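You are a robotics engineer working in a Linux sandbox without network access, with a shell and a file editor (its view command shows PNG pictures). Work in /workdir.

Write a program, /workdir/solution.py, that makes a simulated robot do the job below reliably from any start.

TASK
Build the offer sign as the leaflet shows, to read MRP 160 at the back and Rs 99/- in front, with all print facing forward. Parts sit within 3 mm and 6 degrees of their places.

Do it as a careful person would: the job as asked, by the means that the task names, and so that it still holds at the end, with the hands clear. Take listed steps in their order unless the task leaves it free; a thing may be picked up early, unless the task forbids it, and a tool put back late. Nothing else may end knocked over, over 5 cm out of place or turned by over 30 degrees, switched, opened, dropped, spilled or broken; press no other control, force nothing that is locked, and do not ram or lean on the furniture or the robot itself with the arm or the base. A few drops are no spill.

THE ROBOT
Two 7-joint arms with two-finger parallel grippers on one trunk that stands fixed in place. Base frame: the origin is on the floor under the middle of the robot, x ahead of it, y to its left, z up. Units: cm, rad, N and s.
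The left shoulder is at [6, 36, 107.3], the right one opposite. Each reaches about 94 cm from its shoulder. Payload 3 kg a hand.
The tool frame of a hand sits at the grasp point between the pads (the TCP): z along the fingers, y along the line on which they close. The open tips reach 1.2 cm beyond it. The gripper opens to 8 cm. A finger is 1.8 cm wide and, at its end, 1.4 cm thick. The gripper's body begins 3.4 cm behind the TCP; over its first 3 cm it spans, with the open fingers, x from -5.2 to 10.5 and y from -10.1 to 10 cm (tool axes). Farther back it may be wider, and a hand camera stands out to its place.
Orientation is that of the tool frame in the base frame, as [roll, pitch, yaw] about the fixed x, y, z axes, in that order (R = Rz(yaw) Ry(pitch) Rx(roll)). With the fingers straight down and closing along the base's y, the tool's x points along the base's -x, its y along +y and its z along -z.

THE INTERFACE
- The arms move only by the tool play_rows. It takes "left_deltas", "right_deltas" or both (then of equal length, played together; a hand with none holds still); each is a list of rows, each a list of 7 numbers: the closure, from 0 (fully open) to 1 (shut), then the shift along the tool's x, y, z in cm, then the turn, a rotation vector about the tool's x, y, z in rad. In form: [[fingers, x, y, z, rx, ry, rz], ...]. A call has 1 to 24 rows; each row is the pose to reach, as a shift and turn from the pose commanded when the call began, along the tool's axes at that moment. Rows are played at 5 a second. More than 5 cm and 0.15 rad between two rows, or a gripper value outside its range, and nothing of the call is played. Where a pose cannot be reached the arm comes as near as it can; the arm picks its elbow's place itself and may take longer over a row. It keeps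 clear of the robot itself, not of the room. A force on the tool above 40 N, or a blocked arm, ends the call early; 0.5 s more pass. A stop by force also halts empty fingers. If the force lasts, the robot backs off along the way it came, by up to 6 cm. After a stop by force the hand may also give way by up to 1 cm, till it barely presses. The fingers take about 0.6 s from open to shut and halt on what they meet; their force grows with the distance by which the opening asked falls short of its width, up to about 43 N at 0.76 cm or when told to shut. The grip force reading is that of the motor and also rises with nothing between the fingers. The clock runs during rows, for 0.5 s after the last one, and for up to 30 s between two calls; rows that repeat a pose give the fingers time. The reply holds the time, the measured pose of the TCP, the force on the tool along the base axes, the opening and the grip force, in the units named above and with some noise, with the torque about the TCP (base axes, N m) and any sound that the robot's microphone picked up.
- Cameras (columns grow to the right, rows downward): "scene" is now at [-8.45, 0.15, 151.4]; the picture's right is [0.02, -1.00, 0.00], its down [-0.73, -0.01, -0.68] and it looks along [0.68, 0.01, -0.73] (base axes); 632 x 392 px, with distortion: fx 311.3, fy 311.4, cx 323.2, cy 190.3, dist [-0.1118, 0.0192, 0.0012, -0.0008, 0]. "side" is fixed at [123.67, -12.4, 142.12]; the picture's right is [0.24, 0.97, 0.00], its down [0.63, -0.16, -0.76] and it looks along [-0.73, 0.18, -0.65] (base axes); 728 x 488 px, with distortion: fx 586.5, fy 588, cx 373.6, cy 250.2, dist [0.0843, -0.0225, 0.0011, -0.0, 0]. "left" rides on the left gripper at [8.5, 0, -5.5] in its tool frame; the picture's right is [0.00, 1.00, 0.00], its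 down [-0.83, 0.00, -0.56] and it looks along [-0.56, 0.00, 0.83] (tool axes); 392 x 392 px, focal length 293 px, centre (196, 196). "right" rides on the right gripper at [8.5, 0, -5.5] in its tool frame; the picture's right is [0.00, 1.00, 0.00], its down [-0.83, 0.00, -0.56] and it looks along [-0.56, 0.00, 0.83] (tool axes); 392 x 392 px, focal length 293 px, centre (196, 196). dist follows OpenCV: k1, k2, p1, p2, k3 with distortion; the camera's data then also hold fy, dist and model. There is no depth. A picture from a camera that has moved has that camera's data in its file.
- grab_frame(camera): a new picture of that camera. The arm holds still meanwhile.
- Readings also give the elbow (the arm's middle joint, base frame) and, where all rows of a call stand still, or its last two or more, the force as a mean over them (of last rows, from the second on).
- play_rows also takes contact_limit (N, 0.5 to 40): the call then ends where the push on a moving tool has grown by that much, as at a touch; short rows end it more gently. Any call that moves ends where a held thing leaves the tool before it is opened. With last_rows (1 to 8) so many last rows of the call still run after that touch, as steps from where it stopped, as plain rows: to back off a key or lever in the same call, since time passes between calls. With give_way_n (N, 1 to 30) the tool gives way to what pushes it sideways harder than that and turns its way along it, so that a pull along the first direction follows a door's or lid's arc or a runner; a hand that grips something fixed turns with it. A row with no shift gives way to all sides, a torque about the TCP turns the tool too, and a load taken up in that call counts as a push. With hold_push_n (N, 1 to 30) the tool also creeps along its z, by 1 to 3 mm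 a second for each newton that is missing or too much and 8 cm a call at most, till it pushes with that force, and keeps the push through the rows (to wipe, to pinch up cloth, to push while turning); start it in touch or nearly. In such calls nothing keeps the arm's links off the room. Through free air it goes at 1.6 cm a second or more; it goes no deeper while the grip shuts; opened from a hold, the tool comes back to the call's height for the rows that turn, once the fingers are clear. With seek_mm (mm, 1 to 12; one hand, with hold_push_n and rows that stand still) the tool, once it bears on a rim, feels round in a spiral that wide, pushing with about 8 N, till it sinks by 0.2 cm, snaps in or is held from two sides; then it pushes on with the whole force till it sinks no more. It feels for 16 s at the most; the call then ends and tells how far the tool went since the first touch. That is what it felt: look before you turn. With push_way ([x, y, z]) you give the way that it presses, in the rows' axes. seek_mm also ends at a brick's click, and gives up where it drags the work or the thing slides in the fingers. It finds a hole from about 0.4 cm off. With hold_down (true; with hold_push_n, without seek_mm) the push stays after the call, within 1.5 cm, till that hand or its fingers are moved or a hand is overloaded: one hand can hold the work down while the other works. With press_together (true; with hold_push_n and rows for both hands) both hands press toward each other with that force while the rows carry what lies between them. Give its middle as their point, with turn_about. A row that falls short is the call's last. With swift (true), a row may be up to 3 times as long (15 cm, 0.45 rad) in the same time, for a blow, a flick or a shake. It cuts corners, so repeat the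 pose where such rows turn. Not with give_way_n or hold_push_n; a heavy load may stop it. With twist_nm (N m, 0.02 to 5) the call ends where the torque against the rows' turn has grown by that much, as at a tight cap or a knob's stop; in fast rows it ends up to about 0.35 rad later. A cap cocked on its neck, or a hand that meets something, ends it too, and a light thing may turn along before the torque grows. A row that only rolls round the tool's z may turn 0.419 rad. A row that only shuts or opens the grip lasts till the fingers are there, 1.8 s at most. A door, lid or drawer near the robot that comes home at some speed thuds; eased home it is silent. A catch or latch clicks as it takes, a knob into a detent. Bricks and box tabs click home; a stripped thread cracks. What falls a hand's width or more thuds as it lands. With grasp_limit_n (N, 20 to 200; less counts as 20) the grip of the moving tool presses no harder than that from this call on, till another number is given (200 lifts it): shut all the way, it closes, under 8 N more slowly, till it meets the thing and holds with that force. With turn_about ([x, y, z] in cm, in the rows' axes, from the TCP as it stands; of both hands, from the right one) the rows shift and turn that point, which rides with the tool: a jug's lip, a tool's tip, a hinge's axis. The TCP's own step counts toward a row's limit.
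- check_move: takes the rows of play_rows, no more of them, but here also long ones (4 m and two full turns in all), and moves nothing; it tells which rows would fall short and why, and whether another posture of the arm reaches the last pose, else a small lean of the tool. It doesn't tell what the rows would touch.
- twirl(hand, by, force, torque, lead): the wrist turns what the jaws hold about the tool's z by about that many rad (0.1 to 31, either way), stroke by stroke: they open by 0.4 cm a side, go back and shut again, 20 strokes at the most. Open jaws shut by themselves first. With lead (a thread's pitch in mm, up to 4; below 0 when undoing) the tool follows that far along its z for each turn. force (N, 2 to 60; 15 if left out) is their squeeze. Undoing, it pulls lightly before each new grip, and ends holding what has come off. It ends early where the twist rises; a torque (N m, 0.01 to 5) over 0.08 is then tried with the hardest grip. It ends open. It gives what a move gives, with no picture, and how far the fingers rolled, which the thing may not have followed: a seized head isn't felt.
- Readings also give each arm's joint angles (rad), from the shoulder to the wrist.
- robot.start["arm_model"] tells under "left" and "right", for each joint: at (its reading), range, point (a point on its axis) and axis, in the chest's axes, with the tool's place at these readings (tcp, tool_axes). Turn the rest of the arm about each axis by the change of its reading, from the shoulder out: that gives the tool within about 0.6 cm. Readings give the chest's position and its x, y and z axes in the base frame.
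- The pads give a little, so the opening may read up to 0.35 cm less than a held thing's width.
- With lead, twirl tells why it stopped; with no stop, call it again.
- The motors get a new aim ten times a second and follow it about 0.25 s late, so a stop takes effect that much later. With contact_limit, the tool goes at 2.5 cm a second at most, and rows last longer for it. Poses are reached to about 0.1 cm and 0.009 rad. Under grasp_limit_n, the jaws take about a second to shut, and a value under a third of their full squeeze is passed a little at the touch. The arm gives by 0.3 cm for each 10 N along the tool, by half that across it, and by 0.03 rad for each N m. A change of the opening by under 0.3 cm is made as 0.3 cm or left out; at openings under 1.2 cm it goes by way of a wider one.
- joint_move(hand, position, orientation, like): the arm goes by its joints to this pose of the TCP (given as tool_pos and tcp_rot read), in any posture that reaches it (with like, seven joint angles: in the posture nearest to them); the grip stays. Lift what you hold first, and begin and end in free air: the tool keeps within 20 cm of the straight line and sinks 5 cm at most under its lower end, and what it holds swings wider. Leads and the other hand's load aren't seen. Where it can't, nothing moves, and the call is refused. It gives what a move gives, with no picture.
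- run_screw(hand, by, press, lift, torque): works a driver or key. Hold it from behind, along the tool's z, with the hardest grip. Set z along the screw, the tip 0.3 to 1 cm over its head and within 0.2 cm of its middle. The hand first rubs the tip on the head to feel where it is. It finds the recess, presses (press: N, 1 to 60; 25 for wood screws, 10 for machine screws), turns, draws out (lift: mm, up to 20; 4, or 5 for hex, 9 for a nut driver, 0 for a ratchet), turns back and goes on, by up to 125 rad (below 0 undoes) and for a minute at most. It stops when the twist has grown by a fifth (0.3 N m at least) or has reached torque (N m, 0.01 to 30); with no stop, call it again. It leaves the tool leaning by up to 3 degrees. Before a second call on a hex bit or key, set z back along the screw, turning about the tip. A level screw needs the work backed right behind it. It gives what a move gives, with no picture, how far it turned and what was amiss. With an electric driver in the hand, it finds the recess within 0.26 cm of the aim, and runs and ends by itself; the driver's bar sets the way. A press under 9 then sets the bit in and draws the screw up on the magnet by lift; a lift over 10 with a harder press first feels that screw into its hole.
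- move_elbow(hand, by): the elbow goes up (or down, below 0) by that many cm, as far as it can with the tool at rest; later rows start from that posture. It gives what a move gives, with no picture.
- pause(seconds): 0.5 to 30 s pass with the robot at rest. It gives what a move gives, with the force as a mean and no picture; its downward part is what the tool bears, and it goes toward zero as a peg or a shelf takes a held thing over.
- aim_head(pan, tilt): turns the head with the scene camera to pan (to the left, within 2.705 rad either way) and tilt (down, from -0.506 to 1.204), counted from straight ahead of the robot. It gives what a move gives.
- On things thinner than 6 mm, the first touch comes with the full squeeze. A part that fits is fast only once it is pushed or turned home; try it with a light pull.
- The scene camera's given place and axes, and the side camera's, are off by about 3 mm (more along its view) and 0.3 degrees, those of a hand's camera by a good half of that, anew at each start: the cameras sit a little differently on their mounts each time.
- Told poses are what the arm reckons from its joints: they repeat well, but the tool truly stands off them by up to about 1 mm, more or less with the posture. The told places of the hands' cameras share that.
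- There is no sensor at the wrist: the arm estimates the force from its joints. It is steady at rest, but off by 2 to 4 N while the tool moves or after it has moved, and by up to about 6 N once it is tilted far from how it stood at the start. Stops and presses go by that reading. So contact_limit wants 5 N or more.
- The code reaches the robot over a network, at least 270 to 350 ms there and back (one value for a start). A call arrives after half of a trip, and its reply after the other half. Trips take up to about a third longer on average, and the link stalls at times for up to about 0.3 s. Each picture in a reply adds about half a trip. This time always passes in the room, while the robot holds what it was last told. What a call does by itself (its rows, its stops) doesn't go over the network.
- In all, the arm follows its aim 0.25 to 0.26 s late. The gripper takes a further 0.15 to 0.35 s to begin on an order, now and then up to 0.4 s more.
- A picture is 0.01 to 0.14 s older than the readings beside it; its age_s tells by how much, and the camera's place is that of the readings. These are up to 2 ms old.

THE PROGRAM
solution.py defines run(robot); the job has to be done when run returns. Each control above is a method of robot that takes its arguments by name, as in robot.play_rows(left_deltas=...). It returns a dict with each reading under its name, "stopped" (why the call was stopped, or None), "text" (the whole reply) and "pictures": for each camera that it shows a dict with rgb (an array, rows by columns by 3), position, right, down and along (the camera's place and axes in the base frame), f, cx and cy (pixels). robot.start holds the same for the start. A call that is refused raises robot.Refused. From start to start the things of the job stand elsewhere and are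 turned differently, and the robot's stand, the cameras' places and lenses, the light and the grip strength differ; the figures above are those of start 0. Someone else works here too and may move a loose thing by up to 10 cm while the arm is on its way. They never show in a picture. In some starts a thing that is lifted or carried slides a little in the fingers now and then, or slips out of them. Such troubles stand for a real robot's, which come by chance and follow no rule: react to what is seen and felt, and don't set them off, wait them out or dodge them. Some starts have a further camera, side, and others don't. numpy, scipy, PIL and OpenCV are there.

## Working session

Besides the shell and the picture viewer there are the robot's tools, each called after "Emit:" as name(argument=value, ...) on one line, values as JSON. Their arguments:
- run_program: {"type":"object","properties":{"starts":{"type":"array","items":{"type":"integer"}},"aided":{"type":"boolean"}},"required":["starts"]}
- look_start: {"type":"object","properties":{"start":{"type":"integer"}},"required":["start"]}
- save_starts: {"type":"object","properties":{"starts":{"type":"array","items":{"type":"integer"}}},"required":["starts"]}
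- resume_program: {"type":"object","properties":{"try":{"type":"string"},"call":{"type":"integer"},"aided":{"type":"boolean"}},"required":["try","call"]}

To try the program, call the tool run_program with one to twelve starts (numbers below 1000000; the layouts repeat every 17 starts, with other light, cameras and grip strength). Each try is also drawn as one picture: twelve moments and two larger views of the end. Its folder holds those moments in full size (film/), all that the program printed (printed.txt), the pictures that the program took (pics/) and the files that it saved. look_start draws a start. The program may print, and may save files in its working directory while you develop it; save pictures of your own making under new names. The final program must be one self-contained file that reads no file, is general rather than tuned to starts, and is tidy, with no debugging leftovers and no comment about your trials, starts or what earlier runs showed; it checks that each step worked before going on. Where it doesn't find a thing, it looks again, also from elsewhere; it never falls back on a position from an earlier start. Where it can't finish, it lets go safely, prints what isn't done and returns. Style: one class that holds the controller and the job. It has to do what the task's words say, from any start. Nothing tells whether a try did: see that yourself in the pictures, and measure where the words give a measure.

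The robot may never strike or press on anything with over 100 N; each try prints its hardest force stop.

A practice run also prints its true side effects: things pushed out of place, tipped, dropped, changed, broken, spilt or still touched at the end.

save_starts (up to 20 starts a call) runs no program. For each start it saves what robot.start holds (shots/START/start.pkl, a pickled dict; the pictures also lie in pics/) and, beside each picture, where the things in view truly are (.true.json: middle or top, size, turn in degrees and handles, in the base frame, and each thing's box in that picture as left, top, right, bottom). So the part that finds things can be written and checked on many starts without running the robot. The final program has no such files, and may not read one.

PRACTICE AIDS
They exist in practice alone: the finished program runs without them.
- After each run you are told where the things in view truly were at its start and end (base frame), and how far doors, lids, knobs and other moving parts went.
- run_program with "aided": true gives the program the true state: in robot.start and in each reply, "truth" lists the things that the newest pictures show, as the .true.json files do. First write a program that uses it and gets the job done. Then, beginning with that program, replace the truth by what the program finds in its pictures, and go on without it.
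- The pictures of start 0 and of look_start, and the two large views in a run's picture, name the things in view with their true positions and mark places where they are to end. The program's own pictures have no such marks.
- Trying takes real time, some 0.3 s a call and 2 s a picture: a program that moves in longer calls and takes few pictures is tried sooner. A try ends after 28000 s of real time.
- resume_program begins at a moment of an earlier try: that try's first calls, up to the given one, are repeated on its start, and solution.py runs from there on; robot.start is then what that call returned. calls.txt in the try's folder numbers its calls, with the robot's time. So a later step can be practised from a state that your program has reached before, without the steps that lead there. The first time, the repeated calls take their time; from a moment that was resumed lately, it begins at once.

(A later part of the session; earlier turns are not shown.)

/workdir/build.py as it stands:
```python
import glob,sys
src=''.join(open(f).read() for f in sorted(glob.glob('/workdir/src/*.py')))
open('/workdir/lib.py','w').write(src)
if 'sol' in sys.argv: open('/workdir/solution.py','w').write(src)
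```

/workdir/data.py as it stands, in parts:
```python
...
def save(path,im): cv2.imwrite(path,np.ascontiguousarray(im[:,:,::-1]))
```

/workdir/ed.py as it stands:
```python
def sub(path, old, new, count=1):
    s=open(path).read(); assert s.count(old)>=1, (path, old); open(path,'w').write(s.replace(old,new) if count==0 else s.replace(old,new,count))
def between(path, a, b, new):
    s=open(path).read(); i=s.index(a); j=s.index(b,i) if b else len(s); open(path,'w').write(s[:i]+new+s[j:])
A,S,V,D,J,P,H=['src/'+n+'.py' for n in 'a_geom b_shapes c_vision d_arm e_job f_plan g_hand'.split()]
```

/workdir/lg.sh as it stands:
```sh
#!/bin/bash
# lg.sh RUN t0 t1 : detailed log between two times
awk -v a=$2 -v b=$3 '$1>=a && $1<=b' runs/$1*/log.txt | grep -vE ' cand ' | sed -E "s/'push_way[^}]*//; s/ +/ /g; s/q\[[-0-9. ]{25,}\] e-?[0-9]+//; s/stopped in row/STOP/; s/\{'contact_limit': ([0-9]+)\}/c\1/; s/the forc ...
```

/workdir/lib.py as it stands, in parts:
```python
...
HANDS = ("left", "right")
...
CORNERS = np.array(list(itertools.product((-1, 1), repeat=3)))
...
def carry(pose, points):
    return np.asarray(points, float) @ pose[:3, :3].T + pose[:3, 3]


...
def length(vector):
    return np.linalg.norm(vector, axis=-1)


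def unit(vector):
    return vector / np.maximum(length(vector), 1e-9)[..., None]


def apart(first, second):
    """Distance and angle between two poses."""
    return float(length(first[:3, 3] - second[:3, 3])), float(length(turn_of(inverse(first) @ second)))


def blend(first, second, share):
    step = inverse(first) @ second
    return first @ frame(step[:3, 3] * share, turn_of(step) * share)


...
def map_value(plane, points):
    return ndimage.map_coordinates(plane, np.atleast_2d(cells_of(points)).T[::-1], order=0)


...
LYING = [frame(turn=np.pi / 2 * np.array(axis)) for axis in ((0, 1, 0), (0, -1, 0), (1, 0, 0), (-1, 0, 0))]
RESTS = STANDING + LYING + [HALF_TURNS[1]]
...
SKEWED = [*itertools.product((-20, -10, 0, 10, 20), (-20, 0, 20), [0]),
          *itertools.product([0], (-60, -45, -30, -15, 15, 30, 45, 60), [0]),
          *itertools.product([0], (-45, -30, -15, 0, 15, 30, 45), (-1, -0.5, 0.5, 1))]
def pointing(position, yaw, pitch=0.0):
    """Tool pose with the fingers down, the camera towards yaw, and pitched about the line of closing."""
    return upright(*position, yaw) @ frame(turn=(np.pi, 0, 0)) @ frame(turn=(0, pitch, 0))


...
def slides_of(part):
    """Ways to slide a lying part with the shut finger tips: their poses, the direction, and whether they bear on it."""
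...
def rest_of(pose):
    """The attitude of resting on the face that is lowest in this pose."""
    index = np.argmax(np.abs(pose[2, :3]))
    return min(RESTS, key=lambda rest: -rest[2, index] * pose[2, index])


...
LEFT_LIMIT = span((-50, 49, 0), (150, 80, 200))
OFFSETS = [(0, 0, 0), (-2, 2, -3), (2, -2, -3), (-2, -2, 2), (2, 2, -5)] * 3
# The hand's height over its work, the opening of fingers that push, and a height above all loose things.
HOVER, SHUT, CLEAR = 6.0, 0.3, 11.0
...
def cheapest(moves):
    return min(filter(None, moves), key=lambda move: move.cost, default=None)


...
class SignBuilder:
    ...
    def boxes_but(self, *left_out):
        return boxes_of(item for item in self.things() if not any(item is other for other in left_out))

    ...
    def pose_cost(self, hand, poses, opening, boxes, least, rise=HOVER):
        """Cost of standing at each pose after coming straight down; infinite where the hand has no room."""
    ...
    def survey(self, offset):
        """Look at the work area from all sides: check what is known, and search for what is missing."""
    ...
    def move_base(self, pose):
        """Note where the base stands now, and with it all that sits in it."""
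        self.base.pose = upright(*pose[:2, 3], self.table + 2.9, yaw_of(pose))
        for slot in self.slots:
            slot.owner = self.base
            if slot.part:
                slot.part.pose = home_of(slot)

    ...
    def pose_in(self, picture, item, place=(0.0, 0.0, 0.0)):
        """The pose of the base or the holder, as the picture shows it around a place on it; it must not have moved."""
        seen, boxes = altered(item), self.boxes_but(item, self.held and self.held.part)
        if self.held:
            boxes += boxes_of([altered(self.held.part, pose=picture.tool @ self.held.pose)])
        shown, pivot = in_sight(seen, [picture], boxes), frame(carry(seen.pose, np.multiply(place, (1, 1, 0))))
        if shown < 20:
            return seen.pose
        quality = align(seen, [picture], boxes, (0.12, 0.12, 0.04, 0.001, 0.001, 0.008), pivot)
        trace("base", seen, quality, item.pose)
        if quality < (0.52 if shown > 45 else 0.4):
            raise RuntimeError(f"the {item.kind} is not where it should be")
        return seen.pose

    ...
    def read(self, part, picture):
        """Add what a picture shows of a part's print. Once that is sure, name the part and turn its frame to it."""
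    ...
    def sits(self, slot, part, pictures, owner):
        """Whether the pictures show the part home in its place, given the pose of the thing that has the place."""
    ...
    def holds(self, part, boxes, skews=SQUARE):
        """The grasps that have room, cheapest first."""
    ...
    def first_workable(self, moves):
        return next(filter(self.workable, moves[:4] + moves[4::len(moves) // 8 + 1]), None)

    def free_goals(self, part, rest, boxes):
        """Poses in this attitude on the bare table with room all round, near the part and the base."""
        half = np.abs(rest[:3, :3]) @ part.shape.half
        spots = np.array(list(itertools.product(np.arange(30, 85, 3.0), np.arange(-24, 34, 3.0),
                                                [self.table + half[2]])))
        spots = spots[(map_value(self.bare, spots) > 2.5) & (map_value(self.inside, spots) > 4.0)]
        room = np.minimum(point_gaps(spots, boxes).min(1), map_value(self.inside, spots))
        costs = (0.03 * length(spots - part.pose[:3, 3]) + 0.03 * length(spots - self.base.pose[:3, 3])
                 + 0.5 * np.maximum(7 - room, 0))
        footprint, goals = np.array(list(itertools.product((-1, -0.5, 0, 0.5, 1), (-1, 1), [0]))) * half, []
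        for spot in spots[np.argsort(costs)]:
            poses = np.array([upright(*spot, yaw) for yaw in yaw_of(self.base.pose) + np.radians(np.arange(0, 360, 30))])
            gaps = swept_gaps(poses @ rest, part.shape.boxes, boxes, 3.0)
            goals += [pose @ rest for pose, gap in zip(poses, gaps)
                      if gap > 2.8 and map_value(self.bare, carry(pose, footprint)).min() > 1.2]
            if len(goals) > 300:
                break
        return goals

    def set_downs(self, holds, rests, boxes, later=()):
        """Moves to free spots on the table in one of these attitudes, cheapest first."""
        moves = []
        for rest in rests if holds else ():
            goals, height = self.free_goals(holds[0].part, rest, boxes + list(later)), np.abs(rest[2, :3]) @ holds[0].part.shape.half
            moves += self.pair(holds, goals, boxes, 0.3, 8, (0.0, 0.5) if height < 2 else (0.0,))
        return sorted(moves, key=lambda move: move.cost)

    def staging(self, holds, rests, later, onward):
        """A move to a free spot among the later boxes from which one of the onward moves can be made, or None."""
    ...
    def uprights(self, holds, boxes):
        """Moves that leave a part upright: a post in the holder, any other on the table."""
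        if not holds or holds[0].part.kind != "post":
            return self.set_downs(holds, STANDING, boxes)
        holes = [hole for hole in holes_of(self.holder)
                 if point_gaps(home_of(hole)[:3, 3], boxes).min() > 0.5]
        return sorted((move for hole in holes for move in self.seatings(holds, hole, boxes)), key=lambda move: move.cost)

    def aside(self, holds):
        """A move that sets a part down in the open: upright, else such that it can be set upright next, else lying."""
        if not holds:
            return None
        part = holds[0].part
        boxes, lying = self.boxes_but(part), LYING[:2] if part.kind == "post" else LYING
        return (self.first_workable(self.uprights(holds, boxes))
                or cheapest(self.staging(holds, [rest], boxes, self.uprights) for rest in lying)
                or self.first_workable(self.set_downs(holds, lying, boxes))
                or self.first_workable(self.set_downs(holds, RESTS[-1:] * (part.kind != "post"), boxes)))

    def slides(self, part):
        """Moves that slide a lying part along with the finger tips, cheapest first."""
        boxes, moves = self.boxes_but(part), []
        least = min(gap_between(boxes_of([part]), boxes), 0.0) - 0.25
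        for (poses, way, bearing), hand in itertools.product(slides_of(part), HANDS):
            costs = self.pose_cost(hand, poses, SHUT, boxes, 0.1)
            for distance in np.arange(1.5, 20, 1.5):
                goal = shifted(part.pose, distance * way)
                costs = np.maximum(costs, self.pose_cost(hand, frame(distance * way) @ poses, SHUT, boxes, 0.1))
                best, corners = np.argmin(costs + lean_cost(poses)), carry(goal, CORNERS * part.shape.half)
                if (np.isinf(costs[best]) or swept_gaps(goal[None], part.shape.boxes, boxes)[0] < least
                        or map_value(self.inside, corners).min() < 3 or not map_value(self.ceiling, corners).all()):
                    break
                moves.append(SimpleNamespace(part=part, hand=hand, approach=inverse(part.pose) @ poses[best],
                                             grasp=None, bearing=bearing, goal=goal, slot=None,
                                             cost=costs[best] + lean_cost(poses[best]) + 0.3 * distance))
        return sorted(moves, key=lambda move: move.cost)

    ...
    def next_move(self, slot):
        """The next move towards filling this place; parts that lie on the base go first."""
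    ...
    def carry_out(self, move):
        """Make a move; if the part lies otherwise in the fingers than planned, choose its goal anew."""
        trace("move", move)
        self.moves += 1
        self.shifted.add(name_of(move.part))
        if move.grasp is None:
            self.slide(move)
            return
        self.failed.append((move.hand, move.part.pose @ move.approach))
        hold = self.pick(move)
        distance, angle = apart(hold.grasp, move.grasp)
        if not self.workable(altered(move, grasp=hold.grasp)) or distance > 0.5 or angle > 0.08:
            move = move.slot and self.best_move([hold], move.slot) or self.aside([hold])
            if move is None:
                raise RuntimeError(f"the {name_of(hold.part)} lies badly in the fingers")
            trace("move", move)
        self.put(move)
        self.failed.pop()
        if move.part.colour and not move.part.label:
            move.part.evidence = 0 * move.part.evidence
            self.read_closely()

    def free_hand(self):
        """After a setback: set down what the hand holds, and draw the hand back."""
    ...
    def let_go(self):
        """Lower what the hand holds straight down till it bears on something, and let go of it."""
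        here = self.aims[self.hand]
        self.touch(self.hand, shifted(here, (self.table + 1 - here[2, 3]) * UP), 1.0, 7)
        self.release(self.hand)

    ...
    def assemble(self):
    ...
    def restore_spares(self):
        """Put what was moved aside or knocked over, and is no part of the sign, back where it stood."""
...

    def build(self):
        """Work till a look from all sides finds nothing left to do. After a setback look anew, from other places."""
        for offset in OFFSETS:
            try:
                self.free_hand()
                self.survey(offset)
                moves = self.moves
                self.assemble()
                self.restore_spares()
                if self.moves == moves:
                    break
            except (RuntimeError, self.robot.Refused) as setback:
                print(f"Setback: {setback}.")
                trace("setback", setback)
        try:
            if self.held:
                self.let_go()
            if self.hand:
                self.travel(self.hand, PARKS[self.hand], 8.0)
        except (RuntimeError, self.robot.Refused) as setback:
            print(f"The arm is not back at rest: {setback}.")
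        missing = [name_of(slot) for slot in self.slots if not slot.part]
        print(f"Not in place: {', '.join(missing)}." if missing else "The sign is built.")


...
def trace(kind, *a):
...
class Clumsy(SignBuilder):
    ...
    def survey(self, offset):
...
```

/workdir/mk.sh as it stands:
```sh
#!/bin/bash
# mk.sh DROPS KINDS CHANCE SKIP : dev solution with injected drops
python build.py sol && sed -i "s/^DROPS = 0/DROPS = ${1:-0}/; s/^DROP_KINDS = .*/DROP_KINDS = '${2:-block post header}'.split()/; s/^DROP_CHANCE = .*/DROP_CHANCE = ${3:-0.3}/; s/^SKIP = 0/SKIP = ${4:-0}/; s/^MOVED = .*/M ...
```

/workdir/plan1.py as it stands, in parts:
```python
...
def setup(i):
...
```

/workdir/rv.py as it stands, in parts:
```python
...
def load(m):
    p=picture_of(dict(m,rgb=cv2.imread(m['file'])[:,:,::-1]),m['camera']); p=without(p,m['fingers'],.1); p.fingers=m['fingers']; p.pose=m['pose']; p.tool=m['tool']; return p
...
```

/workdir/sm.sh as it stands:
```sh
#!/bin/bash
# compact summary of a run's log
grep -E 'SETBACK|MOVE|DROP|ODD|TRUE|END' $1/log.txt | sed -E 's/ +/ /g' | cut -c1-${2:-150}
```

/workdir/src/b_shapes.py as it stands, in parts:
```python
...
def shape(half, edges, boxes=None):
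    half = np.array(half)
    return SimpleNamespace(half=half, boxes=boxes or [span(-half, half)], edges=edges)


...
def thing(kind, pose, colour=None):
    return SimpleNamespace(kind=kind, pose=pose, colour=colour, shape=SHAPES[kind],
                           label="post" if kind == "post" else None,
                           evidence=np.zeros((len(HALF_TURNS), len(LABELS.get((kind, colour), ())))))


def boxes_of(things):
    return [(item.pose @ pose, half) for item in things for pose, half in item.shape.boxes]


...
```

```bash
cd /workdir && python - <<'E'
from ed import *
sub(J,'''        for slot in self.slots:
            if slot.part and not self.sits(slot, slot.part, pictures, self.base.pose):
                slot.part = None
''','''        for slot in self.slots[::-1]:
            bears_header = slot.kind == "post" and self.slots[-1].part
            if slot.part and not bears_header and not self.sits(slot, slot.part, pictures, self.base.pose):
                slot.part = None
''')
E
./sm.sh runs/029_start106 125 | head -90; for s in 102 104 108 110 112; do grep -E "DROP|SETBACK" runs/029_start$s/log.txt | head -3 | cut -c1-110; done
```

```text
 189.0 DROP moved base None [-2.1 -2.9 0.0]
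 189.0 MOVE MRP right to slot w2.8/2.8 cost 2.3 lean 0->0
 201.7 SETBACK the base is not where it should be <- pick/confirm/pose_in
 273.4 MOVE MRP left to slot w1.8/1.8 cost 1.1 lean 0->0
 298.8 SETBACK the part slipped out of the fingers <- put/put/travel
 363.5 ODD block white None [48.1 -6.5 75.0] up[0.00 1.00 0.00] err [0.13 -0.04 0.08] 
 363.5 ODD block red None [51.0 0.3 75.0] up[0.00 1.00 0.00] err [0.09 -0.10 0.08] 
 363.5 MOVE None right to table [75.0 -15.0 75.0] w2.8/2.8 cost 22.4 lean 0->0
 441.6 MOVE None right to table [78.0 -12.0 76.4] w2.8/2.8 cost 15.8 lean 30->60
 513.0 MOVE MRP right to table [78.0 -12.0 76.4] w1.8/1.8 cost 0.7 lean 0->0
 553.0 MOVE MRP right to table [78.0 -12.0 76.4] w1.8/1.8 cost 0.7 lean 0->0
 581.7 MOVE MRP right to table [78.0 -12.0 76.4] w1.8/1.8 cost 0.7 lean 0->0
 611.1 MOVE MRP right to table [78.0 -12.0 76.4] w1.8/1.8 cost 0.7 lean 0->0
 640.1 MOVE MRP right to table [78.0 -12.0 76.4] w1.8/1.8 cost 0.7 lean 0->0
 668.1 MOVE MRP right to table [78.0 -12.0 76.4] w1.8/1.8 cost 0.7 lean 0->0
 694.5 SETBACK the red block MRP does not get to its place <- 
 761.9 ODD block white None [48.1 -6.5 75.0] up[0.00 1.00 0.00] err [0.13 -0.05 0.08] 
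 761.9 ODD block red MRP [78.1 -12.1 76.4] up[0.00 -0.00 -1.00] err [0.11 -0.10 0.11] 
 761.9 MOVE MRP right to table [75.0 -9.0 76.4] w1.8/1.8 cost 1.1 lean 0->0
 814.4 MOVE MRP right to table [75.0 -9.0 76.4] w1.8/1.8 cost 0.7 lean 0->0
 841.6 MOVE MRP right to table [75.0 -9.0 76.4] w1.8/1.8 cost 0.7 lean 0->0
 870.5 MOVE MRP right to table [75.0 -9.0 76.4] w1.8/1.8 cost 0.7 lean 0->0
 900.8 MOVE MRP right to table [75.0 -9.0 76.4] w1.8/1.8 cost 0.7 lean 0->0
 930.8 MOVE MRP right to table [75.0 -9.0 76.4] w1.8/1.8 cost 0.7 lean 0->0
 961.1 MOVE MRP right to table [75.0 -9.0 76.4] w1.8/1.8 cost 0.7 lean 0->0
 976.8 MOVE MRP right to table [75.0 -9.0 76.4] w1.9/0.0 cost 0.0 lean 1->1
 987.9 MOVE MRP right to table [75.0 -9.0 76.4] w1.8/1.8 cost 0.7 lean 0->0
1015.0 SETBACK the red block MRP does not get to its place <- 
1082.8 ODD block white None [48.1 -6.6 75.0] up[0.00 1.00 0.00] err [0.10 -0.06 0.09] 
1082.8 ODD block red MRP [75.2 -9.1 76.4] up[0.00 0.00 -1.00] err [0.09 -0.08 0.11] 
1082.8 MOVE MRP right to table [78.0 -12.0 76.4] w1.8/1.8 cost 1.1 lean 0->0
1150.0 MOVE MRP right to table [84.0 -12.0 75.5] w1.8/1.8 cost 15.1 lean 40->50
1201.9 MOVE MRP right to table [75.0 -15.0 75.5] w4.6/4.6 cost 20.3 lean 10->10
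1242.4 SETBACK the part slipped out of the fingers <- put/put/travel
1309.7 ODD block white None [48.1 -6.5 75.0] up[0.00 1.00 0.00] err [0.12 -0.05 0.09] 
1309.7 ODD block red None [74.4 -14.7 75.0] up[0.00 1.00 0.00] err [0.07 -0.12 0.15] 
1309.7 MOVE None right to table [81.0 -15.0 75.0] w4.6/4.6 cost 22.1 lean 0->0
1409.4 MOVE None right to table [84.0 -12.0 76.4] w2.8/2.8 cost 15.8 lean 30->60
1505.7 MOVE None right to table [81.0 -12.0 76.4] w1.8/1.8 cost 2.2 lean 10->10
1524.3 MOVE None right to table [81.0 -12.0 76.4] w1.9/0.0 cost 0.3 lean 12->12
1568.6 MOVE MRP right to table [78.0 -9.0 76.4] w1.8/1.8 cost 0.8 lean 0->0
1611.3 MOVE MRP right to table [78.0 -9.0 76.4] w1.8/1.8 cost 0.7 lean 0->0
1647.3 MOVE MRP right to table [78.0 -9.0 76.4] w1.8/1.8 cost 0.7 lean 0->0
1676.1 MOVE MRP right to table [78.0 -9.0 76.4] w1.8/1.8 cost 0.7 lean 0->0
1705.2 MOVE MRP right to table [78.0 -9.0 76.4] w1.8/1.8 cost 0.7 lean 0->0
1734.0 SETBACK the red block MRP does not get to its place <- 
1805.5 ODD block white None [48.1 -6.6 75.0] up[0.00 1.00 0.00] err [0.11 -0.05 0.09] 
1805.5 ODD block red MRP [78.2 -9.0 76.4] up[0.00 0.00 -1.00] err [0.21 -0.02 -2.09] 
1805.5 TRUE red word block [78.0, -9.0, 78.5] 180
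1805.5 MOVE MRP right to table [75.0 -12.0 76.4] w1.8/1.8 cost 1.1 lean 0->0
1854.7 MOVE MRP right to table [75.0 -12.0 76.4] w1.8/1.8 cost 0.7 lean 0->0
1881.7 MOVE MRP right to table [75.0 -12.0 76.4] w1.8/1.8 cost 0.7 lean 0->0
1909.0 MOVE MRP right to table [75.0 -12.0 76.4] w1.8/1.8 cost 0.7 lean 0->0
1936.2 MOVE MRP right to table [75.0 -12.0 76.4] w1.8/1.8 cost 0.7 lean 0->0
1963.3 MOVE MRP right to table [75.0 -12.0 76.4] w1.8/1.8 cost 0.7 lean 0->0
1991.0 MOVE MRP right to table [75.0 -12.0 76.4] w1.8/1.8 cost 0.7 lean 0->0
2018.3 MOVE MRP right to table [75.0 -12.0 76.4] w1.8/1.8 cost 0.7 lean 0->0
2045.8 SETBACK the red block MRP does not get to its place <- 
2118.2 ODD block white None [48.1 -6.6 75.0] up[0.00 1.00 0.00] err [0.11 -0.06 0.09] 
2118.2 ODD block red MRP [75.3 -12.1 76.4] up[0.00 0.00 -1.00] err [0.25 -0.11 -2.09] 
2118.2 TRUE red word block [75.0, -12.0, 78.5] 180
2118.2 MOVE MRP right to table [78.0 -9.0 76.4] w1.8/1.8 cost 1.1 lean 0->0
2166.6 SETBACK the part slipped out of the fingers <- put/put/travel
2235.7 ODD block white None [48.1 -6.6 75.0] up[0.00 1.00 0.00] err [0.13 -0.06 0.09] 
2235.7 ODD block red MRP [81.8 -8.8 75.5] up[-1.00 -0.00 -0.00] err [0.11 -0.09 0.15] 
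2235.7 MOVE MRP right to slot w1.8/1.8 cost 16.5 lean 30->60
2306.4 MOVE 1 right to slot w1.8/1.8 cost 1.5 lean 0->0
2352.2 MOVE 6 right to slot w1.8/1.8 cost 4.3 lean 20->20
2382.7 MOVE 0 right to slot w1.8/1.8 cost 0.7 lean 0->0
2421.7 MOVE Rs left to slot w2.8/2.8 cost 2.2 lean 0->0
2464.6 MOVE 9 left to slot w1.8/1.8 cost 3.8 lean 0->0
2505.1 MOVE 9 right to table [57.0 -9.0 76.4] w2.8/2.8 cost 7.5 lean 0->0
2554.2 MOVE 9 right to slot w1.8/1.8 cost 3.8 lean 0->0
2589.9 MOVE /- left to table [72.0 -12.0 76.4] w2.8/3.2 cost 12.4 lean 10->10
2620.8 MOVE /- left to table [81.0 12.0 76.4] w3.0/0.0 cost 0.5 lean 14->14
2635.0 MOVE /- left to slot w1.8/1.8 cost 3.8 lean 0->0
2671.5 MOVE post left to slot w1.2/1.2 cost 0.5 lean 0->0
2703.0 MOVE post left to slot w1.2/1.2 cost 0.5 lean 0->0
2734.5 MOVE BLEACH right to slot w2.4/2.4 cost 1.4 lean 0->0
2761.6 SETBACK the part slipped out of the fingers <- put/put/travel
2847.9 ODD block white None [48.1 -6.6 75.0] up[0.00 1.00 0.00] err [0.10 -0.05 0.09] 
2847.9 MOVE BLEACH left to slot w2.4/2.4 cost 1.6 lean 0->0
2886.6 MOVE None left to table [48.0 -12.0 75.0] w2.8/2.8 cost 20.7 lean 0->0
2940.0 MOVE None left to table [51.0 -12.0 76.4] w2.8/2.8 cost 15.8 lean 30->60
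2987.4 MOVE 8 right to table [51.0 -12.0 75.5] w1.8/1.8 cost 30.3 lean 40->50
3040.2 MOVE 8 right to table [46.9 -5.0 76.4] w1.8/1.8 cost 17.4 lean 60->30
3075.2 SETBACK the part slipped out of the fingers <- put/put/travel
3145.7 ODD block white None [50.3 -15.1 75.0] up[0.00 1.00 0.00] err [0.04 -0.06 0.10] 
3145.7 SETBACK the post is not to be seen <- next_move
3227.2 ODD block white None [50.3 -15.1 75.0] up[0.00 1.00 0.00] err [0.05 -0.06 0.11] 
 156.1 DROP moved base None [2.8 2.2 0.0]
 161.7 SETBACK the base is not where it should be <- pick/confirm/pose_in
 849.0 SETBACK the post is not to be seen <- next_move
 206.0 DROP moved header None [-8.2 2.2 0.0]
 669.7 SETBACK the header is not where it should be <- pick/confirm
 941.9 SETBACK the post is not to be seen <- next_move
 149.6 DROP moved holder None [4.0 0.3 0.0]
 498.1 SETBACK the post is not where it should be <- pick/confirm
 741.1 SETBACK the post is not to be seen <- next_move
 186.8 DROP moved holder None [0.3 3.5 0.0]
 517.4 SETBACK the post is not where it should be <- pick/confirm
 821.1 SETBACK the post is not where it should be <- pick/confirm
 134.4 DROP moved header BLEACH [4.5 -1.2 0.0]
 559.6 SETBACK the header is not where it should be <- pick/confirm
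 745.3 SETBACK the post is not to be seen <- next_move
```

```bash
cd /workdir && cat t19.py; echo ------; cat mc.py; python - <<'E'
import pickle
M=pickle.load(open('/workdir/runs/029_start106/meta.pkl','rb'))
last=None
for i,m in enumerate(M):
    for t in m['truth'] or []:
        if 'red word' in t['name'] and not m['held']:
            k=(round(t['centre'][2]),round(t['tilt']/10))
            if k!=last: print(i,m['t'],t['centre'],t['tilt'],t['yaw']); last=k
E
```

```text
from plan1 import *
for i in (0,2,5,9):
    B=setup(i); p=[p for p in B.parts if p.label=='6'][0]; p.pose=p.pose@HALF_TURNS[1]; s=B.slots[2]; r=''
    for _ in range(5):
        m=B.next_move(s); r+=' '+desc(m,m.slot); p.pose=m.goal
        if m.slot: break
    print(i,r,flush=True)
------
# mc.py KIND n seed: random fallen poses near the carry paths; which can be held / brought on
from plan1 import *
import lib
kind,n,seed=sys.argv[1],int(sys.argv[2]),int(sys.argv[3]); deep=len(sys.argv)>4
rng=np.random.default_rng(seed); cache={}; tot={}
import copy
FAILED=[]
def case():
    while True:
        i=int(rng.integers(17))
        if i not in cache: cache[i]=setup(i)
        B=copy.copy(cache[i]); B.parts=[altered(p) for p in B.parts]; B.slots=[altered(s) for s in B.slots]
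        k=int(rng.integers(8)) if kind=='block' else 8+int(rng.integers(2)) if kind=='post' else 10
        for s in B.slots[:k]:
            p=[p for p in B.loose() if p.label==s.label][0]; p.pose=home_of(s); s.part=p
        s=B.slots[k]; p=[p for p in B.loose() if p.label==s.label][0]
        for _ in range(20):
            xy=p.pose[:2,3]+rng.random()*(home_of(s)[:2,3]-p.pose[:2,3])+rng.normal(size=2)*3
            rest=LYING[0] if kind=='post' else RESTS[rng.choice([3,4,3,4,3,4,1,2,5])] if kind=='block' else RESTS[rng.choice([3,4])]
            T=upright(*xy,74+np.abs(rest[2,:3])@p.shape.half,rng.random()*6.28)@rest
            if gap_between(boxes_of([altered(p,pose=T)]),B.boxes_but(p))>0.02 and map_value(B.inside,T[:3,3])>1.5: p.pose=T; return i,B,s,p
if __name__=='__main__':
  for _ in range(n):
    i,B,s,p=case(); t=time.time()
    if deep:
        r=''; twin=[q for q in B.loose() if q is not p and q.label==p.label]
        if twin: s.part=twin[0]; twin[0].pose=home_of(s); s=[x for x in B.slots if not x.part][0]
        try:
            for _ in range(8):
                if s.part: break
                m=B.next_move(s); r+=' '+desc(m,m.slot is s)+('' if m.slot is s else 'H' if m.slot else 'r%d'%[k for k in range(6) if RESTS[k] is rest_of(m.goal)][0]); m.part.pose=m.goal; B.hand=m.hand; B.aims[m.hand]=shifted(m.goal@(m.approach if m.grasp is None else m.grasp),HOVER*UP)
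                if m.slot is s: s.part=m.part
        except RuntimeError as e: r+=' FAIL'
        tot[bool(s.part)]=tot.get(bool(s.part),0)+1
        if not s.part: FAILED.append((i,[(t.kind,t.colour,t.label,t.pose) for t in B.things()],p.pose)); pickle.dump(FAILED,open('failed_%s%d.pkl'%(kind,seed),'wb'))
        print(i,'ok ' if s.part else 'BAD',r,'t%.0f'%(time.time()-t),flush=True)
    else:
        r='square' if B.holds(p,B.boxes_but(p)) else 'skew' if B.holds(p,B.boxes_but(p),SKEWED) else 'none'
        tot[r]=tot.get(r,0)+1
  print(kind,tot)
0 8.2 [48.0, 1.3, 76.3] 0 107.0
36 304.6 [50.9, 0.4, 74.9] 90 -29.0
70 553.0 [78.1, -12.0, 76.3] 180 -2.0
182 1201.9 [84.0, -11.9, 75.4] 90 58.0
211 1456.4 [84.1, -11.9, 76.3] 180 -32.0
330 2178.8 [81.7, -8.7, 75.4] 90 -153.0
347 2306.4 [57.0, 3.1, 80.9] 0 -2.0
```

```bash
cd /workdir && python - <<'E'
from ed import *
between(P,"    def aside(self","    def slides(self",'''    def aside(self, holds):
        """A move that sets a part down in the open: upright, or else so that the next move brings it nearer to that."""
        if not holds:
            return None
        part = holds[0].part
        boxes = self.boxes_but(part)
        lying, inverted = (LYING[:2], []) if part.kind == "post" else (LYING, RESTS[-1:])
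        return (self.first_workable(self.uprights(holds, boxes))
                or cheapest(self.staging(holds, [rest], boxes, self.uprights) for rest in lying)
                or self.first_workable(self.set_downs(holds, lying, boxes))
                or self.staging(holds, inverted, boxes, lambda some, later: self.set_downs(some, lying, later))
                or self.first_workable(self.set_downs(holds, inverted, boxes)))

''')
sub(P,'''        """Poses in this attitude on the bare table with room all round, near the part and the base."""''','''        """Poses in this attitude on the bare table with room all round, near the part and the base.

        Poses in which the part has already been found to be of no use are left out."""''')
sub(P,'''            goals += [pose @ rest for pose, gap in zip(poses, gaps)
                      if gap > 2.8 and map_value(self.bare, carry(pose, footprint)).min() > 1.2]
''','''            goals += [pose @ rest for pose, gap in zip(poses, gaps)
                      if gap > 2.8 and map_value(self.bare, carry(pose, footprint)).min() > 1.2
                      and not any(is_near(pose @ rest, other, 4.0, 0.3) for other in part.left)]
''')
sub(A,"def blend(first",'''def is_near(first, second, distance, angle):
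    return length(first[:3, 3] - second[:3, 3]) < distance and apart(first, second)[1] < angle


def blend(first''')
sub(S,'''label="post" if kind == "post" else None,''','''label="post" if kind == "post" else None, left=(),''')
sub(H,'''        self.moves += 1
''','''        self.moves += 1
        if not move.slot and move.part.pose[2, 2] < 0.9:
            move.part.left += (move.part.pose,)
''')
s=open('mc.py').read()
s=s.replace("m=B.next_move(s); r+=","m=B.next_move(s); m.part.left+=(m.part.pose,)*int(not m.slot and m.part.pose[2,2]<.9); r+=").replace("m.part.pose=m.goal; B.hand","m.part.pose=m.goal; p.label=lab if p.label or p.pose[2,1]<.5 else None; B.hand").replace("        try:\n            for _ in range(8)","        lab=p.label; p.label=lab if kind!='block' or p.pose[2,1]<.5 else None; r='r%d:'%[k for k in range(6) if RESTS[k] is rest_of(p.pose)][0]\n        try:\n            for _ in range(10)")
s=s.replace("[3,4,3,4,3,4,1,2,5]","eval(os.environ.get('R','[3,4,3,4,3,4,1,2,5]'))").replace("import copy","import copy,os")
open('mc.py','w').write(s)
E
python build.py; (R='[5]' OMP_NUM_THREADS=1 timeout 560 python mc.py block 20 1 d > p1.txt & R='[3]' OMP_NUM_THREADS=1 timeout 560 python mc.py block 20 2 d > p2.txt; wait); cat p1.txt p2.txt | sed -E 's#/c[0-9.]+##g' | cut -c1-190
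```

```text
8 ok  r5: *Rs:r40/w1.8r1 *Rs:r30/w1.8r0 Rs:l0/w2.8 t14
14 ok  r5: *0:r40/w1.8r1 *0:r30/w1.8r0 0:r0/w1.8 t8
8 ok  r5: *0:l60/w1.8r1 *0:r30/w1.8r0 0:r0/w1.8 t12
7 ok  r5: *9:r40/w1.8r1 *9:r30/w1.8r0 9:r0/w1.8 t14
15 ok  r5: *MRP:r0/w1.8r5 *MRP:r40/w1.8r1 *MRP:r0/w1.8r1 *MRP:r30/w1.8r0 MRP:r0/w1.8 t31
15 ok  r5: *1:r0/w1.8r5 *1:r40/w1.8r1 *1:r30/w1.8r0 1:r0/w1.8 t15
7 ok  r5: *1:r40/w1.8r2 *1:r30/w1.8r0 1:l0/w1.8 t10
8 ok  r5: *9:r40/w1.8r2 *9:r30/w1.8r0 9:r0/w1.8 t6
4 ok  r5: *6:r40/w1.8r2 *6:r30/w1.8r0 6:r0/w1.8 t9
2 ok  r5: *9:r40/w1.8r2 *9:r30/w1.8r0 9:r0/w1.8 t17
9 ok  r5: *0:r0/w2.8r5 *0:r40/w1.8r1 *0:r30/w1.8r0 0:r0/w1.8 t27
4 ok  r5: *0:r40/w1.8r1 *0:r30/w1.8r0 0:r0/w1.8 t9
3 ok  r5: *6:l0/w1.8r5 *6:l40/w1.8r2 *6:l30/w1.8r0 6:l0/w1.8 t20
2 ok  r5: *9:r40/w1.8r1 *9:r30/w1.8r0 9:r0/w1.8 t12
4 ok  r5: *1:r0/w1.8r5 *1:r40/w1.8r2 *1:r30/w1.8r0 1:r0/w1.8 t19
16 ok  r5: *1:r10/w1.8r5 *1:l40/w1.8r2 *1:l30/w1.8r0 1:l0/w1.8 t20
12 ok  r5: *Rs:r10/w2.8r5 *Rs:l40/w1.8r2 *Rs:r0/w1.8r2 *Rs:r0/w1.8r2 *Rs:r30/w1.8r0 Rs:r0/w2.8 t26
8 ok  r5: *9:r0/w1.8r5 *9:r40/w1.8r2 *9:l30/w1.8r0 9:r0/w1.8 t21
4 ok  r5: *9:l0/w1.8r5 *9:l40/w1.8r1 *9:l30/w1.8r0 9:l0/w1.8 t44
7 ok  r5: *1:r0/w1.8r5 *1:r40/w1.8r2 *1:r30/w1.8r0 1:l0/w1.8 t22
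block {True: 20}
14 ok  r3: *block:r0/w2.8r3 *block:r30/w2.8r0 6:r0/w1.8 t8
13 ok  r3: SLIDE6r3 *block:r0/w2.8r3 *block:r30/w2.8r0 9:r0/w1.8 t20
6 ok  r3: SLIDE12r3 *block:r0/w2.8r3 *block:r30/w2.8r0 0:r0/w1.8 t18
14 ok  r3: *block:r0/w2.8r3 *block:r30/w2.8r0 9:r0/w1.8 t9
8 ok  r3: *block:r0/w4.6r3 *block:r30/w2.8r0 /-:r0/w1.8 t9
10 ok  r3: *block:r0/w2.8r3 *block:r30/w2.8r0 6:l0/w1.8 t5
8 ok  r3: *block:r0/w2.8r3 *block:r30/w2.8r0 9:r0/w1.8 t7
2 ok  r3: *block:l20/w4.6r3 *block:r30/w2.8r0 MRP:r0/w1.8 t4
9 ok  r3: *block:r30/w2.8r0 0:l0/w1.8 t1
13 ok  r3: *BLEACH:r0/w2.4r0 *block:l0/w2.8r3 *block:r30/w2.8r0 6:r0/w1.8 t57
6 ok  r3: SLIDE9r3 *block:r0/w2.8r3 *block:r30/w2.8r0 0:r0/w1.8 t18
8 ok  r3: *block:r30/w2.8r3 *block:r30/w2.8r0 0:r0/w1.8 t6
10 ok  r3: *block:l20/w7.0r3 *block:l0/w2.8r3 *block:l30/w2.8r0 MRP:l0/w1.8 t12
2 ok  r3: *block:r20/w4.6r3 *block:r30/w2.8r0 Rs:r0/w1.8 t6
12 ok  r3: *block:r0/w2.8r3 *block:r30/w2.8r0 9:r0/w1.8 t6
16 ok  r3: *block:l0/w7.0r3 *block:r30/w2.8r0 0:l0/w1.8 t7
1 ok  r3: SLIDE6r3 *block:l0/w2.8r3 *block:l30/w2.8r0 MRP:l0/w1.8 t14
14 ok  r3: *block:l0/w2.8r3 *block:l30/w2.8r0 /-:l0/w1.8 t5
2 BAD r3: FAIL t5
9 ok  r3: *block:l0/w2.8r3 *block:r30/w2.8r0 Rs:l10/w2.8 t7
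block {True: 19, False: 1}
```

```bash
cd /workdir && cat > t29.py <<'E'
from plan1 import *
import sys
ims=[]
for f in sys.argv[1:]:
  for i,T,pose in pickle.load(open(f,'rb')):
    im=np.full((420,420,3),255,np.uint8); c=pose[:2,3]
    for k,col,l,P in T:
        for B_,h in boxes_of([thing(k,P,col)]):
            pts=carry(B_,CORNERS*h)[:,:2]; px=np.column_stack([210-(pts[:,1]-c[1])*10,210-(pts[:,0]-c[0])*10]).astype(np.int32)
            cv2.polylines(im,[cv2.convexHull(px)],True,(255,0,0) if np.allclose(P,pose) else (0,0,0),1)
        cv2.putText(im,str(l or k),(int(200-(P[1,3]-c[1])*10),int(214-(P[0,3]-c[0])*10)),0,.4,(0,0,200),1)
    cv2.putText(im,'%d %s'%(i,pose[:3,3]),(5,15),0,.45,(0,0,0),1); ims.append(im)
while len(ims)%min(3,len(ims)): ims.append(ims[0]*0)
n=min(3,len(ims)); save('v/a.png',np.vstack([np.hstack(ims[i:i+n]) for i in range(0,len(ims),n)]))
E
(OMP_NUM_THREADS=1 timeout 560 python mc.py block 40 3 d > p1.txt & OMP_NUM_THREADS=1 timeout 560 python mc.py block 40 4 d > p2.txt; wait); grep -hE "BAD|block \{" p1.txt p2.txt | sed -E 's#/c[0-9.]+##g' | cut -c1-190; wc -l p1.txt p2.txt; ls -la failed_*; python t29.py $(find . -maxdepth 1 -name 'failed_block*.pkl' -mmin -30)
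```

```text
0 BAD r3: FAIL t7
block {True: 39, False: 1}
15 BAD r4: *BLEACH:r0/w2.4r0 FAIL t7
block {True: 39, False: 1}
  41 p1.txt
  41 p2.txt
  82 total
-rw-r--r-- 1 agent agent  2974 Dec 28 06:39 failed_block2.pkl
-rw-r--r-- 1 agent agent  2978 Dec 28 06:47 failed_block3.pkl
-rw-r--r-- 1 agent agent  2979 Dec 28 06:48 failed_block4.pkl
-rw-r--r-- 1 agent agent  2979 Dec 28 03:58 failed_header4.pkl
-rw-r--r-- 1 agent agent  8557 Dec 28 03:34 failed_post.pkl
-rw-r--r-- 1 agent agent  8557 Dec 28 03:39 failed_post1.pkl
-rw-r--r-- 1 agent agent 14004 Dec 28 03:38 failed_post2.pkl
```

View /workdir/v/a.png

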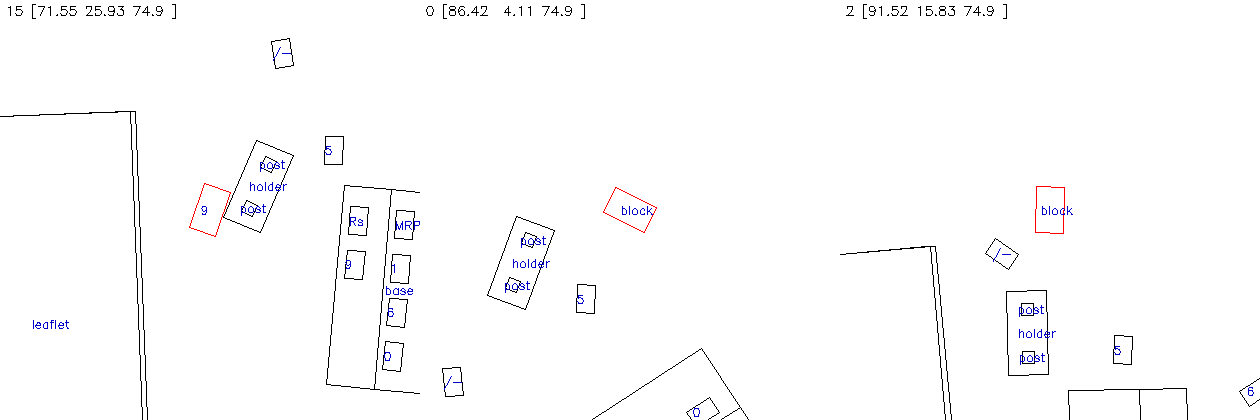

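```bash
cd /workdir && cat > t30.py <<'E'
from plan1 import *
for f in ('failed_block3.pkl','failed_block2.pkl'):
  for i,T,pose in pickle.load(open(f,'rb')):
    B=setup(i); B.parts=[]
    for k,c,l,P in T:
        if k in('block','post','header'): t=thing(k,P,c); t.label=l; B.parts.append(t)
    p=[p for p in B.parts if np.allclose(p.pose,pose)][0]; bx=B.boxes_but(p)
    print(i,'holds',len(B.holds(p,bx)),len(B.holds(p,bx,SKEWED)),'slides',len(B.slides(p)),'ceil',map_value(B.ceiling,carry(p.pose,CORNERS*p.shape.half)),'bare',map_value(B.bare,p.pose[:3,3]))
    poses=slides_of(p)[0][0]
    for h in HANDS: print(h,np.isfinite(B.pose_cost(h,poses,SHUT,bx,.1)).sum())
    way=unit((p.pose[:3,3]-(6,36,0))*(1,1,0)); yaw=np.arctan2(way[1],way[0])
    for pitch in range(0,70,10):
        r=[]
        for y,s in((yaw,1),(yaw,-1),(yaw+np.pi,1),(yaw+np.pi,-1)):
            Q=pointing(p.pose[:3,3]+(0,0,1.8),y,s*np.radians(pitch)); r.append('%.1f/%.1f'%(Q[:3,2]@way,B.pose_cost('left',Q[None],SHUT,bx,.1)[0]))
        print(pitch,r)
E
python t30.py
```

```text
0 holds 0 0 slides 0 ceil [3.5 5.  3.5 5.  3.5 5.  3.5 5. ] bare [2.46]
left 0
right 0
0 ['0.0/inf', '0.0/inf', '0.0/inf', '0.0/inf']
10 ['0.2/inf', '-0.2/inf', '-0.2/inf', '0.2/inf']
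20 ['0.3/inf', '-0.3/inf', '-0.3/inf', '0.3/inf']
30 ['0.5/inf', '-0.5/inf', '-0.5/inf', '0.5/inf']
40 ['0.6/inf', '-0.6/inf', '-0.6/inf', '0.6/inf']
50 ['0.8/inf', '-0.8/inf', '-0.8/inf', '0.8/inf']
60 ['0.9/inf', '-0.9/inf', '-0.9/inf', '0.9/inf']
2 holds 0 0 slides 0 ceil [3.5 0.  3.5 0.  3.5 0.  3.5 0. ] bare [0.5]
left 0
right 0
0 ['0.0/inf', '0.0/inf', '0.0/inf', '0.0/inf']
10 ['0.2/inf', '-0.2/inf', '-0.2/inf', '0.2/inf']
20 ['0.3/inf', '-0.3/inf', '-0.3/inf', '0.3/inf']
30 ['0.5/inf', '-0.5/inf', '-0.5/inf', '0.5/inf']
40 ['0.6/inf', '-0.6/inf', '-0.6/inf', '0.6/inf']
50 ['0.8/inf', '-0.8/inf', '-0.8/inf', '0.8/inf']
60 ['0.9/inf', '-0.9/inf', '-0.9/inf', '0.9/inf']
```

```bash
cd /workdir && python - <<'E'
import pickle
M=pickle.load(open('/workdir/runs/029_start106/meta.pkl','rb'))
for i,m in enumerate(M[:42]):
    if m['t']>260: print(i,m['t'],m['camera'],[(t['name'][:9],t['centre'],t['tilt']) for t in m['truth'] or [] if 'eight' in t['name'] or 'red word' in t['name']])
E
./lg.sh 029_start106 273.5 305 150
```

```text
30 265.0 left [('red word ', [48.0, 1.3, 76.3], 0)]
31 273.4 left [('red word ', [48.0, 1.3, 76.3], 0), ('white eig', [48.2, -3.5, 76.3], 0)]
32 287.1 left [('red word ', [48.0, 1.3, 76.3], 0), ('white eig', [48.2, -3.5, 76.3], 0)]
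33 290.3 left [('red word ', [48.0, 1.3, 76.3], 0), ('white eig', [48.2, -3.5, 76.3], 0)]
34 292.7 left [('red word ', [48.0, 1.3, 76.3], 0), ('white eig', [48.2, -3.5, 76.3], 0)]
35 296.5 left [('red word ', [48.0, 1.3, 77.6], 0), ('white eig', [48.2, -3.5, 76.3], 0)]
36 304.6 left [('red word ', [50.9, 0.4, 74.9], 90), ('white eig', [48.0, -6.5, 74.9], 90)]
37 310.0 left [('red word ', [50.9, 0.4, 74.9], 90), ('white eig', [48.0, -6.5, 74.9], 90)]
38 312.9 left [('red word ', [50.9, 0.4, 74.9], 90)]
39 319.3 left [('red word ', [50.9, 0.4, 74.9], 90)]
40 327.3 left [('red word ', [50.9, 0.4, 74.9], 90)]
41 336.4 right [('red word ', [50.9, 0.4, 74.9], 90), ('white eig', [48.0, -6.5, 74.9], 90)]
 283.4 l 6 [56.96 7.03 93.26] o3.20 g0 F[-1 1 0]  
 285.4 l 5 [48.11 1.35 85.77] o3.20 g0 F[-0 -0 -1]  
 287.1 l 1 c10 [48.11 1.25 83.85] o3.20 g0 F[-1 1 1]  
 287.1 pic 32
 287.1 base q[0.95] moved [-0.03 -0.12 0.02][-0.0 -0.0 -0.0] err [0.10 -0.21 0.12] yaw 0.0 tilt 0.0/0
 287.1 confirm MRP q[0.95] moved [-0.04 -0.14 0.00][0.0 -0.0 -0.5] err [0.09 -0.16 0.07] yaw -0.0 tilt 0.0/0
 290.3 l 5 c8 [48.09 1.20 79.78] o3.20 g0 F[-1 0 0]  
 290.3 pic 33
 290.3 confirm MRP q[0.96] moved [-0.01 -0.00 0.01][0.0 -0.0 -0.1] err [0.08 -0.16 0.08] yaw -0.1 tilt 0.0/0
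 292.7 l 2 c8 [48.06 1.15 77.78] o3.20 g0 F[-0 -1 1]  
 292.7 pic 34
 292.7 confirm MRP q[0.97] moved [-0.00 0.01 0.03][0.0 -0.0 0.0] err [0.07 -0.14 0.10] yaw -0.1 tilt 0.0/0
 295.2 l 3 [48.06 1.15 77.81] o1.79 g25 F[-0 -1 1]  
 296.5 l 2 [48.06 1.13 79.05] o1.79 g25 F[-0 -0 -0]  
 296.5 pic 35
 296.5 hold MRP q[0.99] moved [0.01 0.02 0.01][0.1 -0.1 -0.3] err [0.06 -0.15 0.10] yaw -0.2 tilt 0.1/0
 298.8 l 10 [48.38 1.25 88.09] o0.00 g19 F[-1 -0 -1]  STOP 4 (left hand): the held thing left the tool; the comman 
 298.8 SETBACK the part slipped out of the fingers <- put/put/travel
 300.7 l 3 [48.37 1.21 88.10] o1.40 g0 F[-1 0 -1]  
 302.9 l 6 [48.35 1.30 94.17] o1.40 g0 F[-0 -1 0]  
 304.6 l 4 [41.98 10.50 102.19] o7.98 g0 F[-0 -1 -0]  
 304.6 pic 36
```

```bash
cd /workdir && python - <<'E'
from ed import *
sub(J,"OFFSETS = [(0, 0, 0), (-2, 2, -3), (2, -2, -3), (-2, -2, 2), (2, 2, -5)] * 3","OFFSETS = ((0, 0, 0), (-2, 2, -3), (2, -2, -3), (-2, -2, 2), (2, 2, -5))")
between(H,"    def build(self):","        try:\n            if self.held:\n                self.let_go()",'''    def work(self):
        """Work till a look from all sides finds nothing left to do. After a setback look anew, from other places."""
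        idle = 0
        for offset in OFFSETS * 6:
            moves = self.moves
            try:
                self.free_hand()
                self.survey(offset)
                self.assemble()
                self.restore_spares()
                if self.moves == moves:
                    return
            except (RuntimeError, self.robot.Refused) as setback:
                print(f"Setback: {setback}.")
                trace("setback", setback)
            idle = idle + 1 if self.moves == moves else 0
            if idle > len(OFFSETS):
                return

    def build(self):
        """Do the job, bring the hands clear and tell how it stands."""
        self.work()
''')
E
./mk.sh 2 "block post header" 0.25 0 "block base"; python -c "import solution"; cat > sm2.sh <<'E'
#!/bin/bash
for d in runs/$1*; do echo "== $d $(grep -c MOVE $d/log.txt) moves"; grep -E 'SETBACK|DROP|ODD|TRUE|END' $d/log.txt | sed -E 's/ +/ /g; s/ err .*//; s/<-.*\///' | cut -c1-${2:-100} | uniq -f2; done
E
chmod +x sm2.sh
```

```text
(no output)
```

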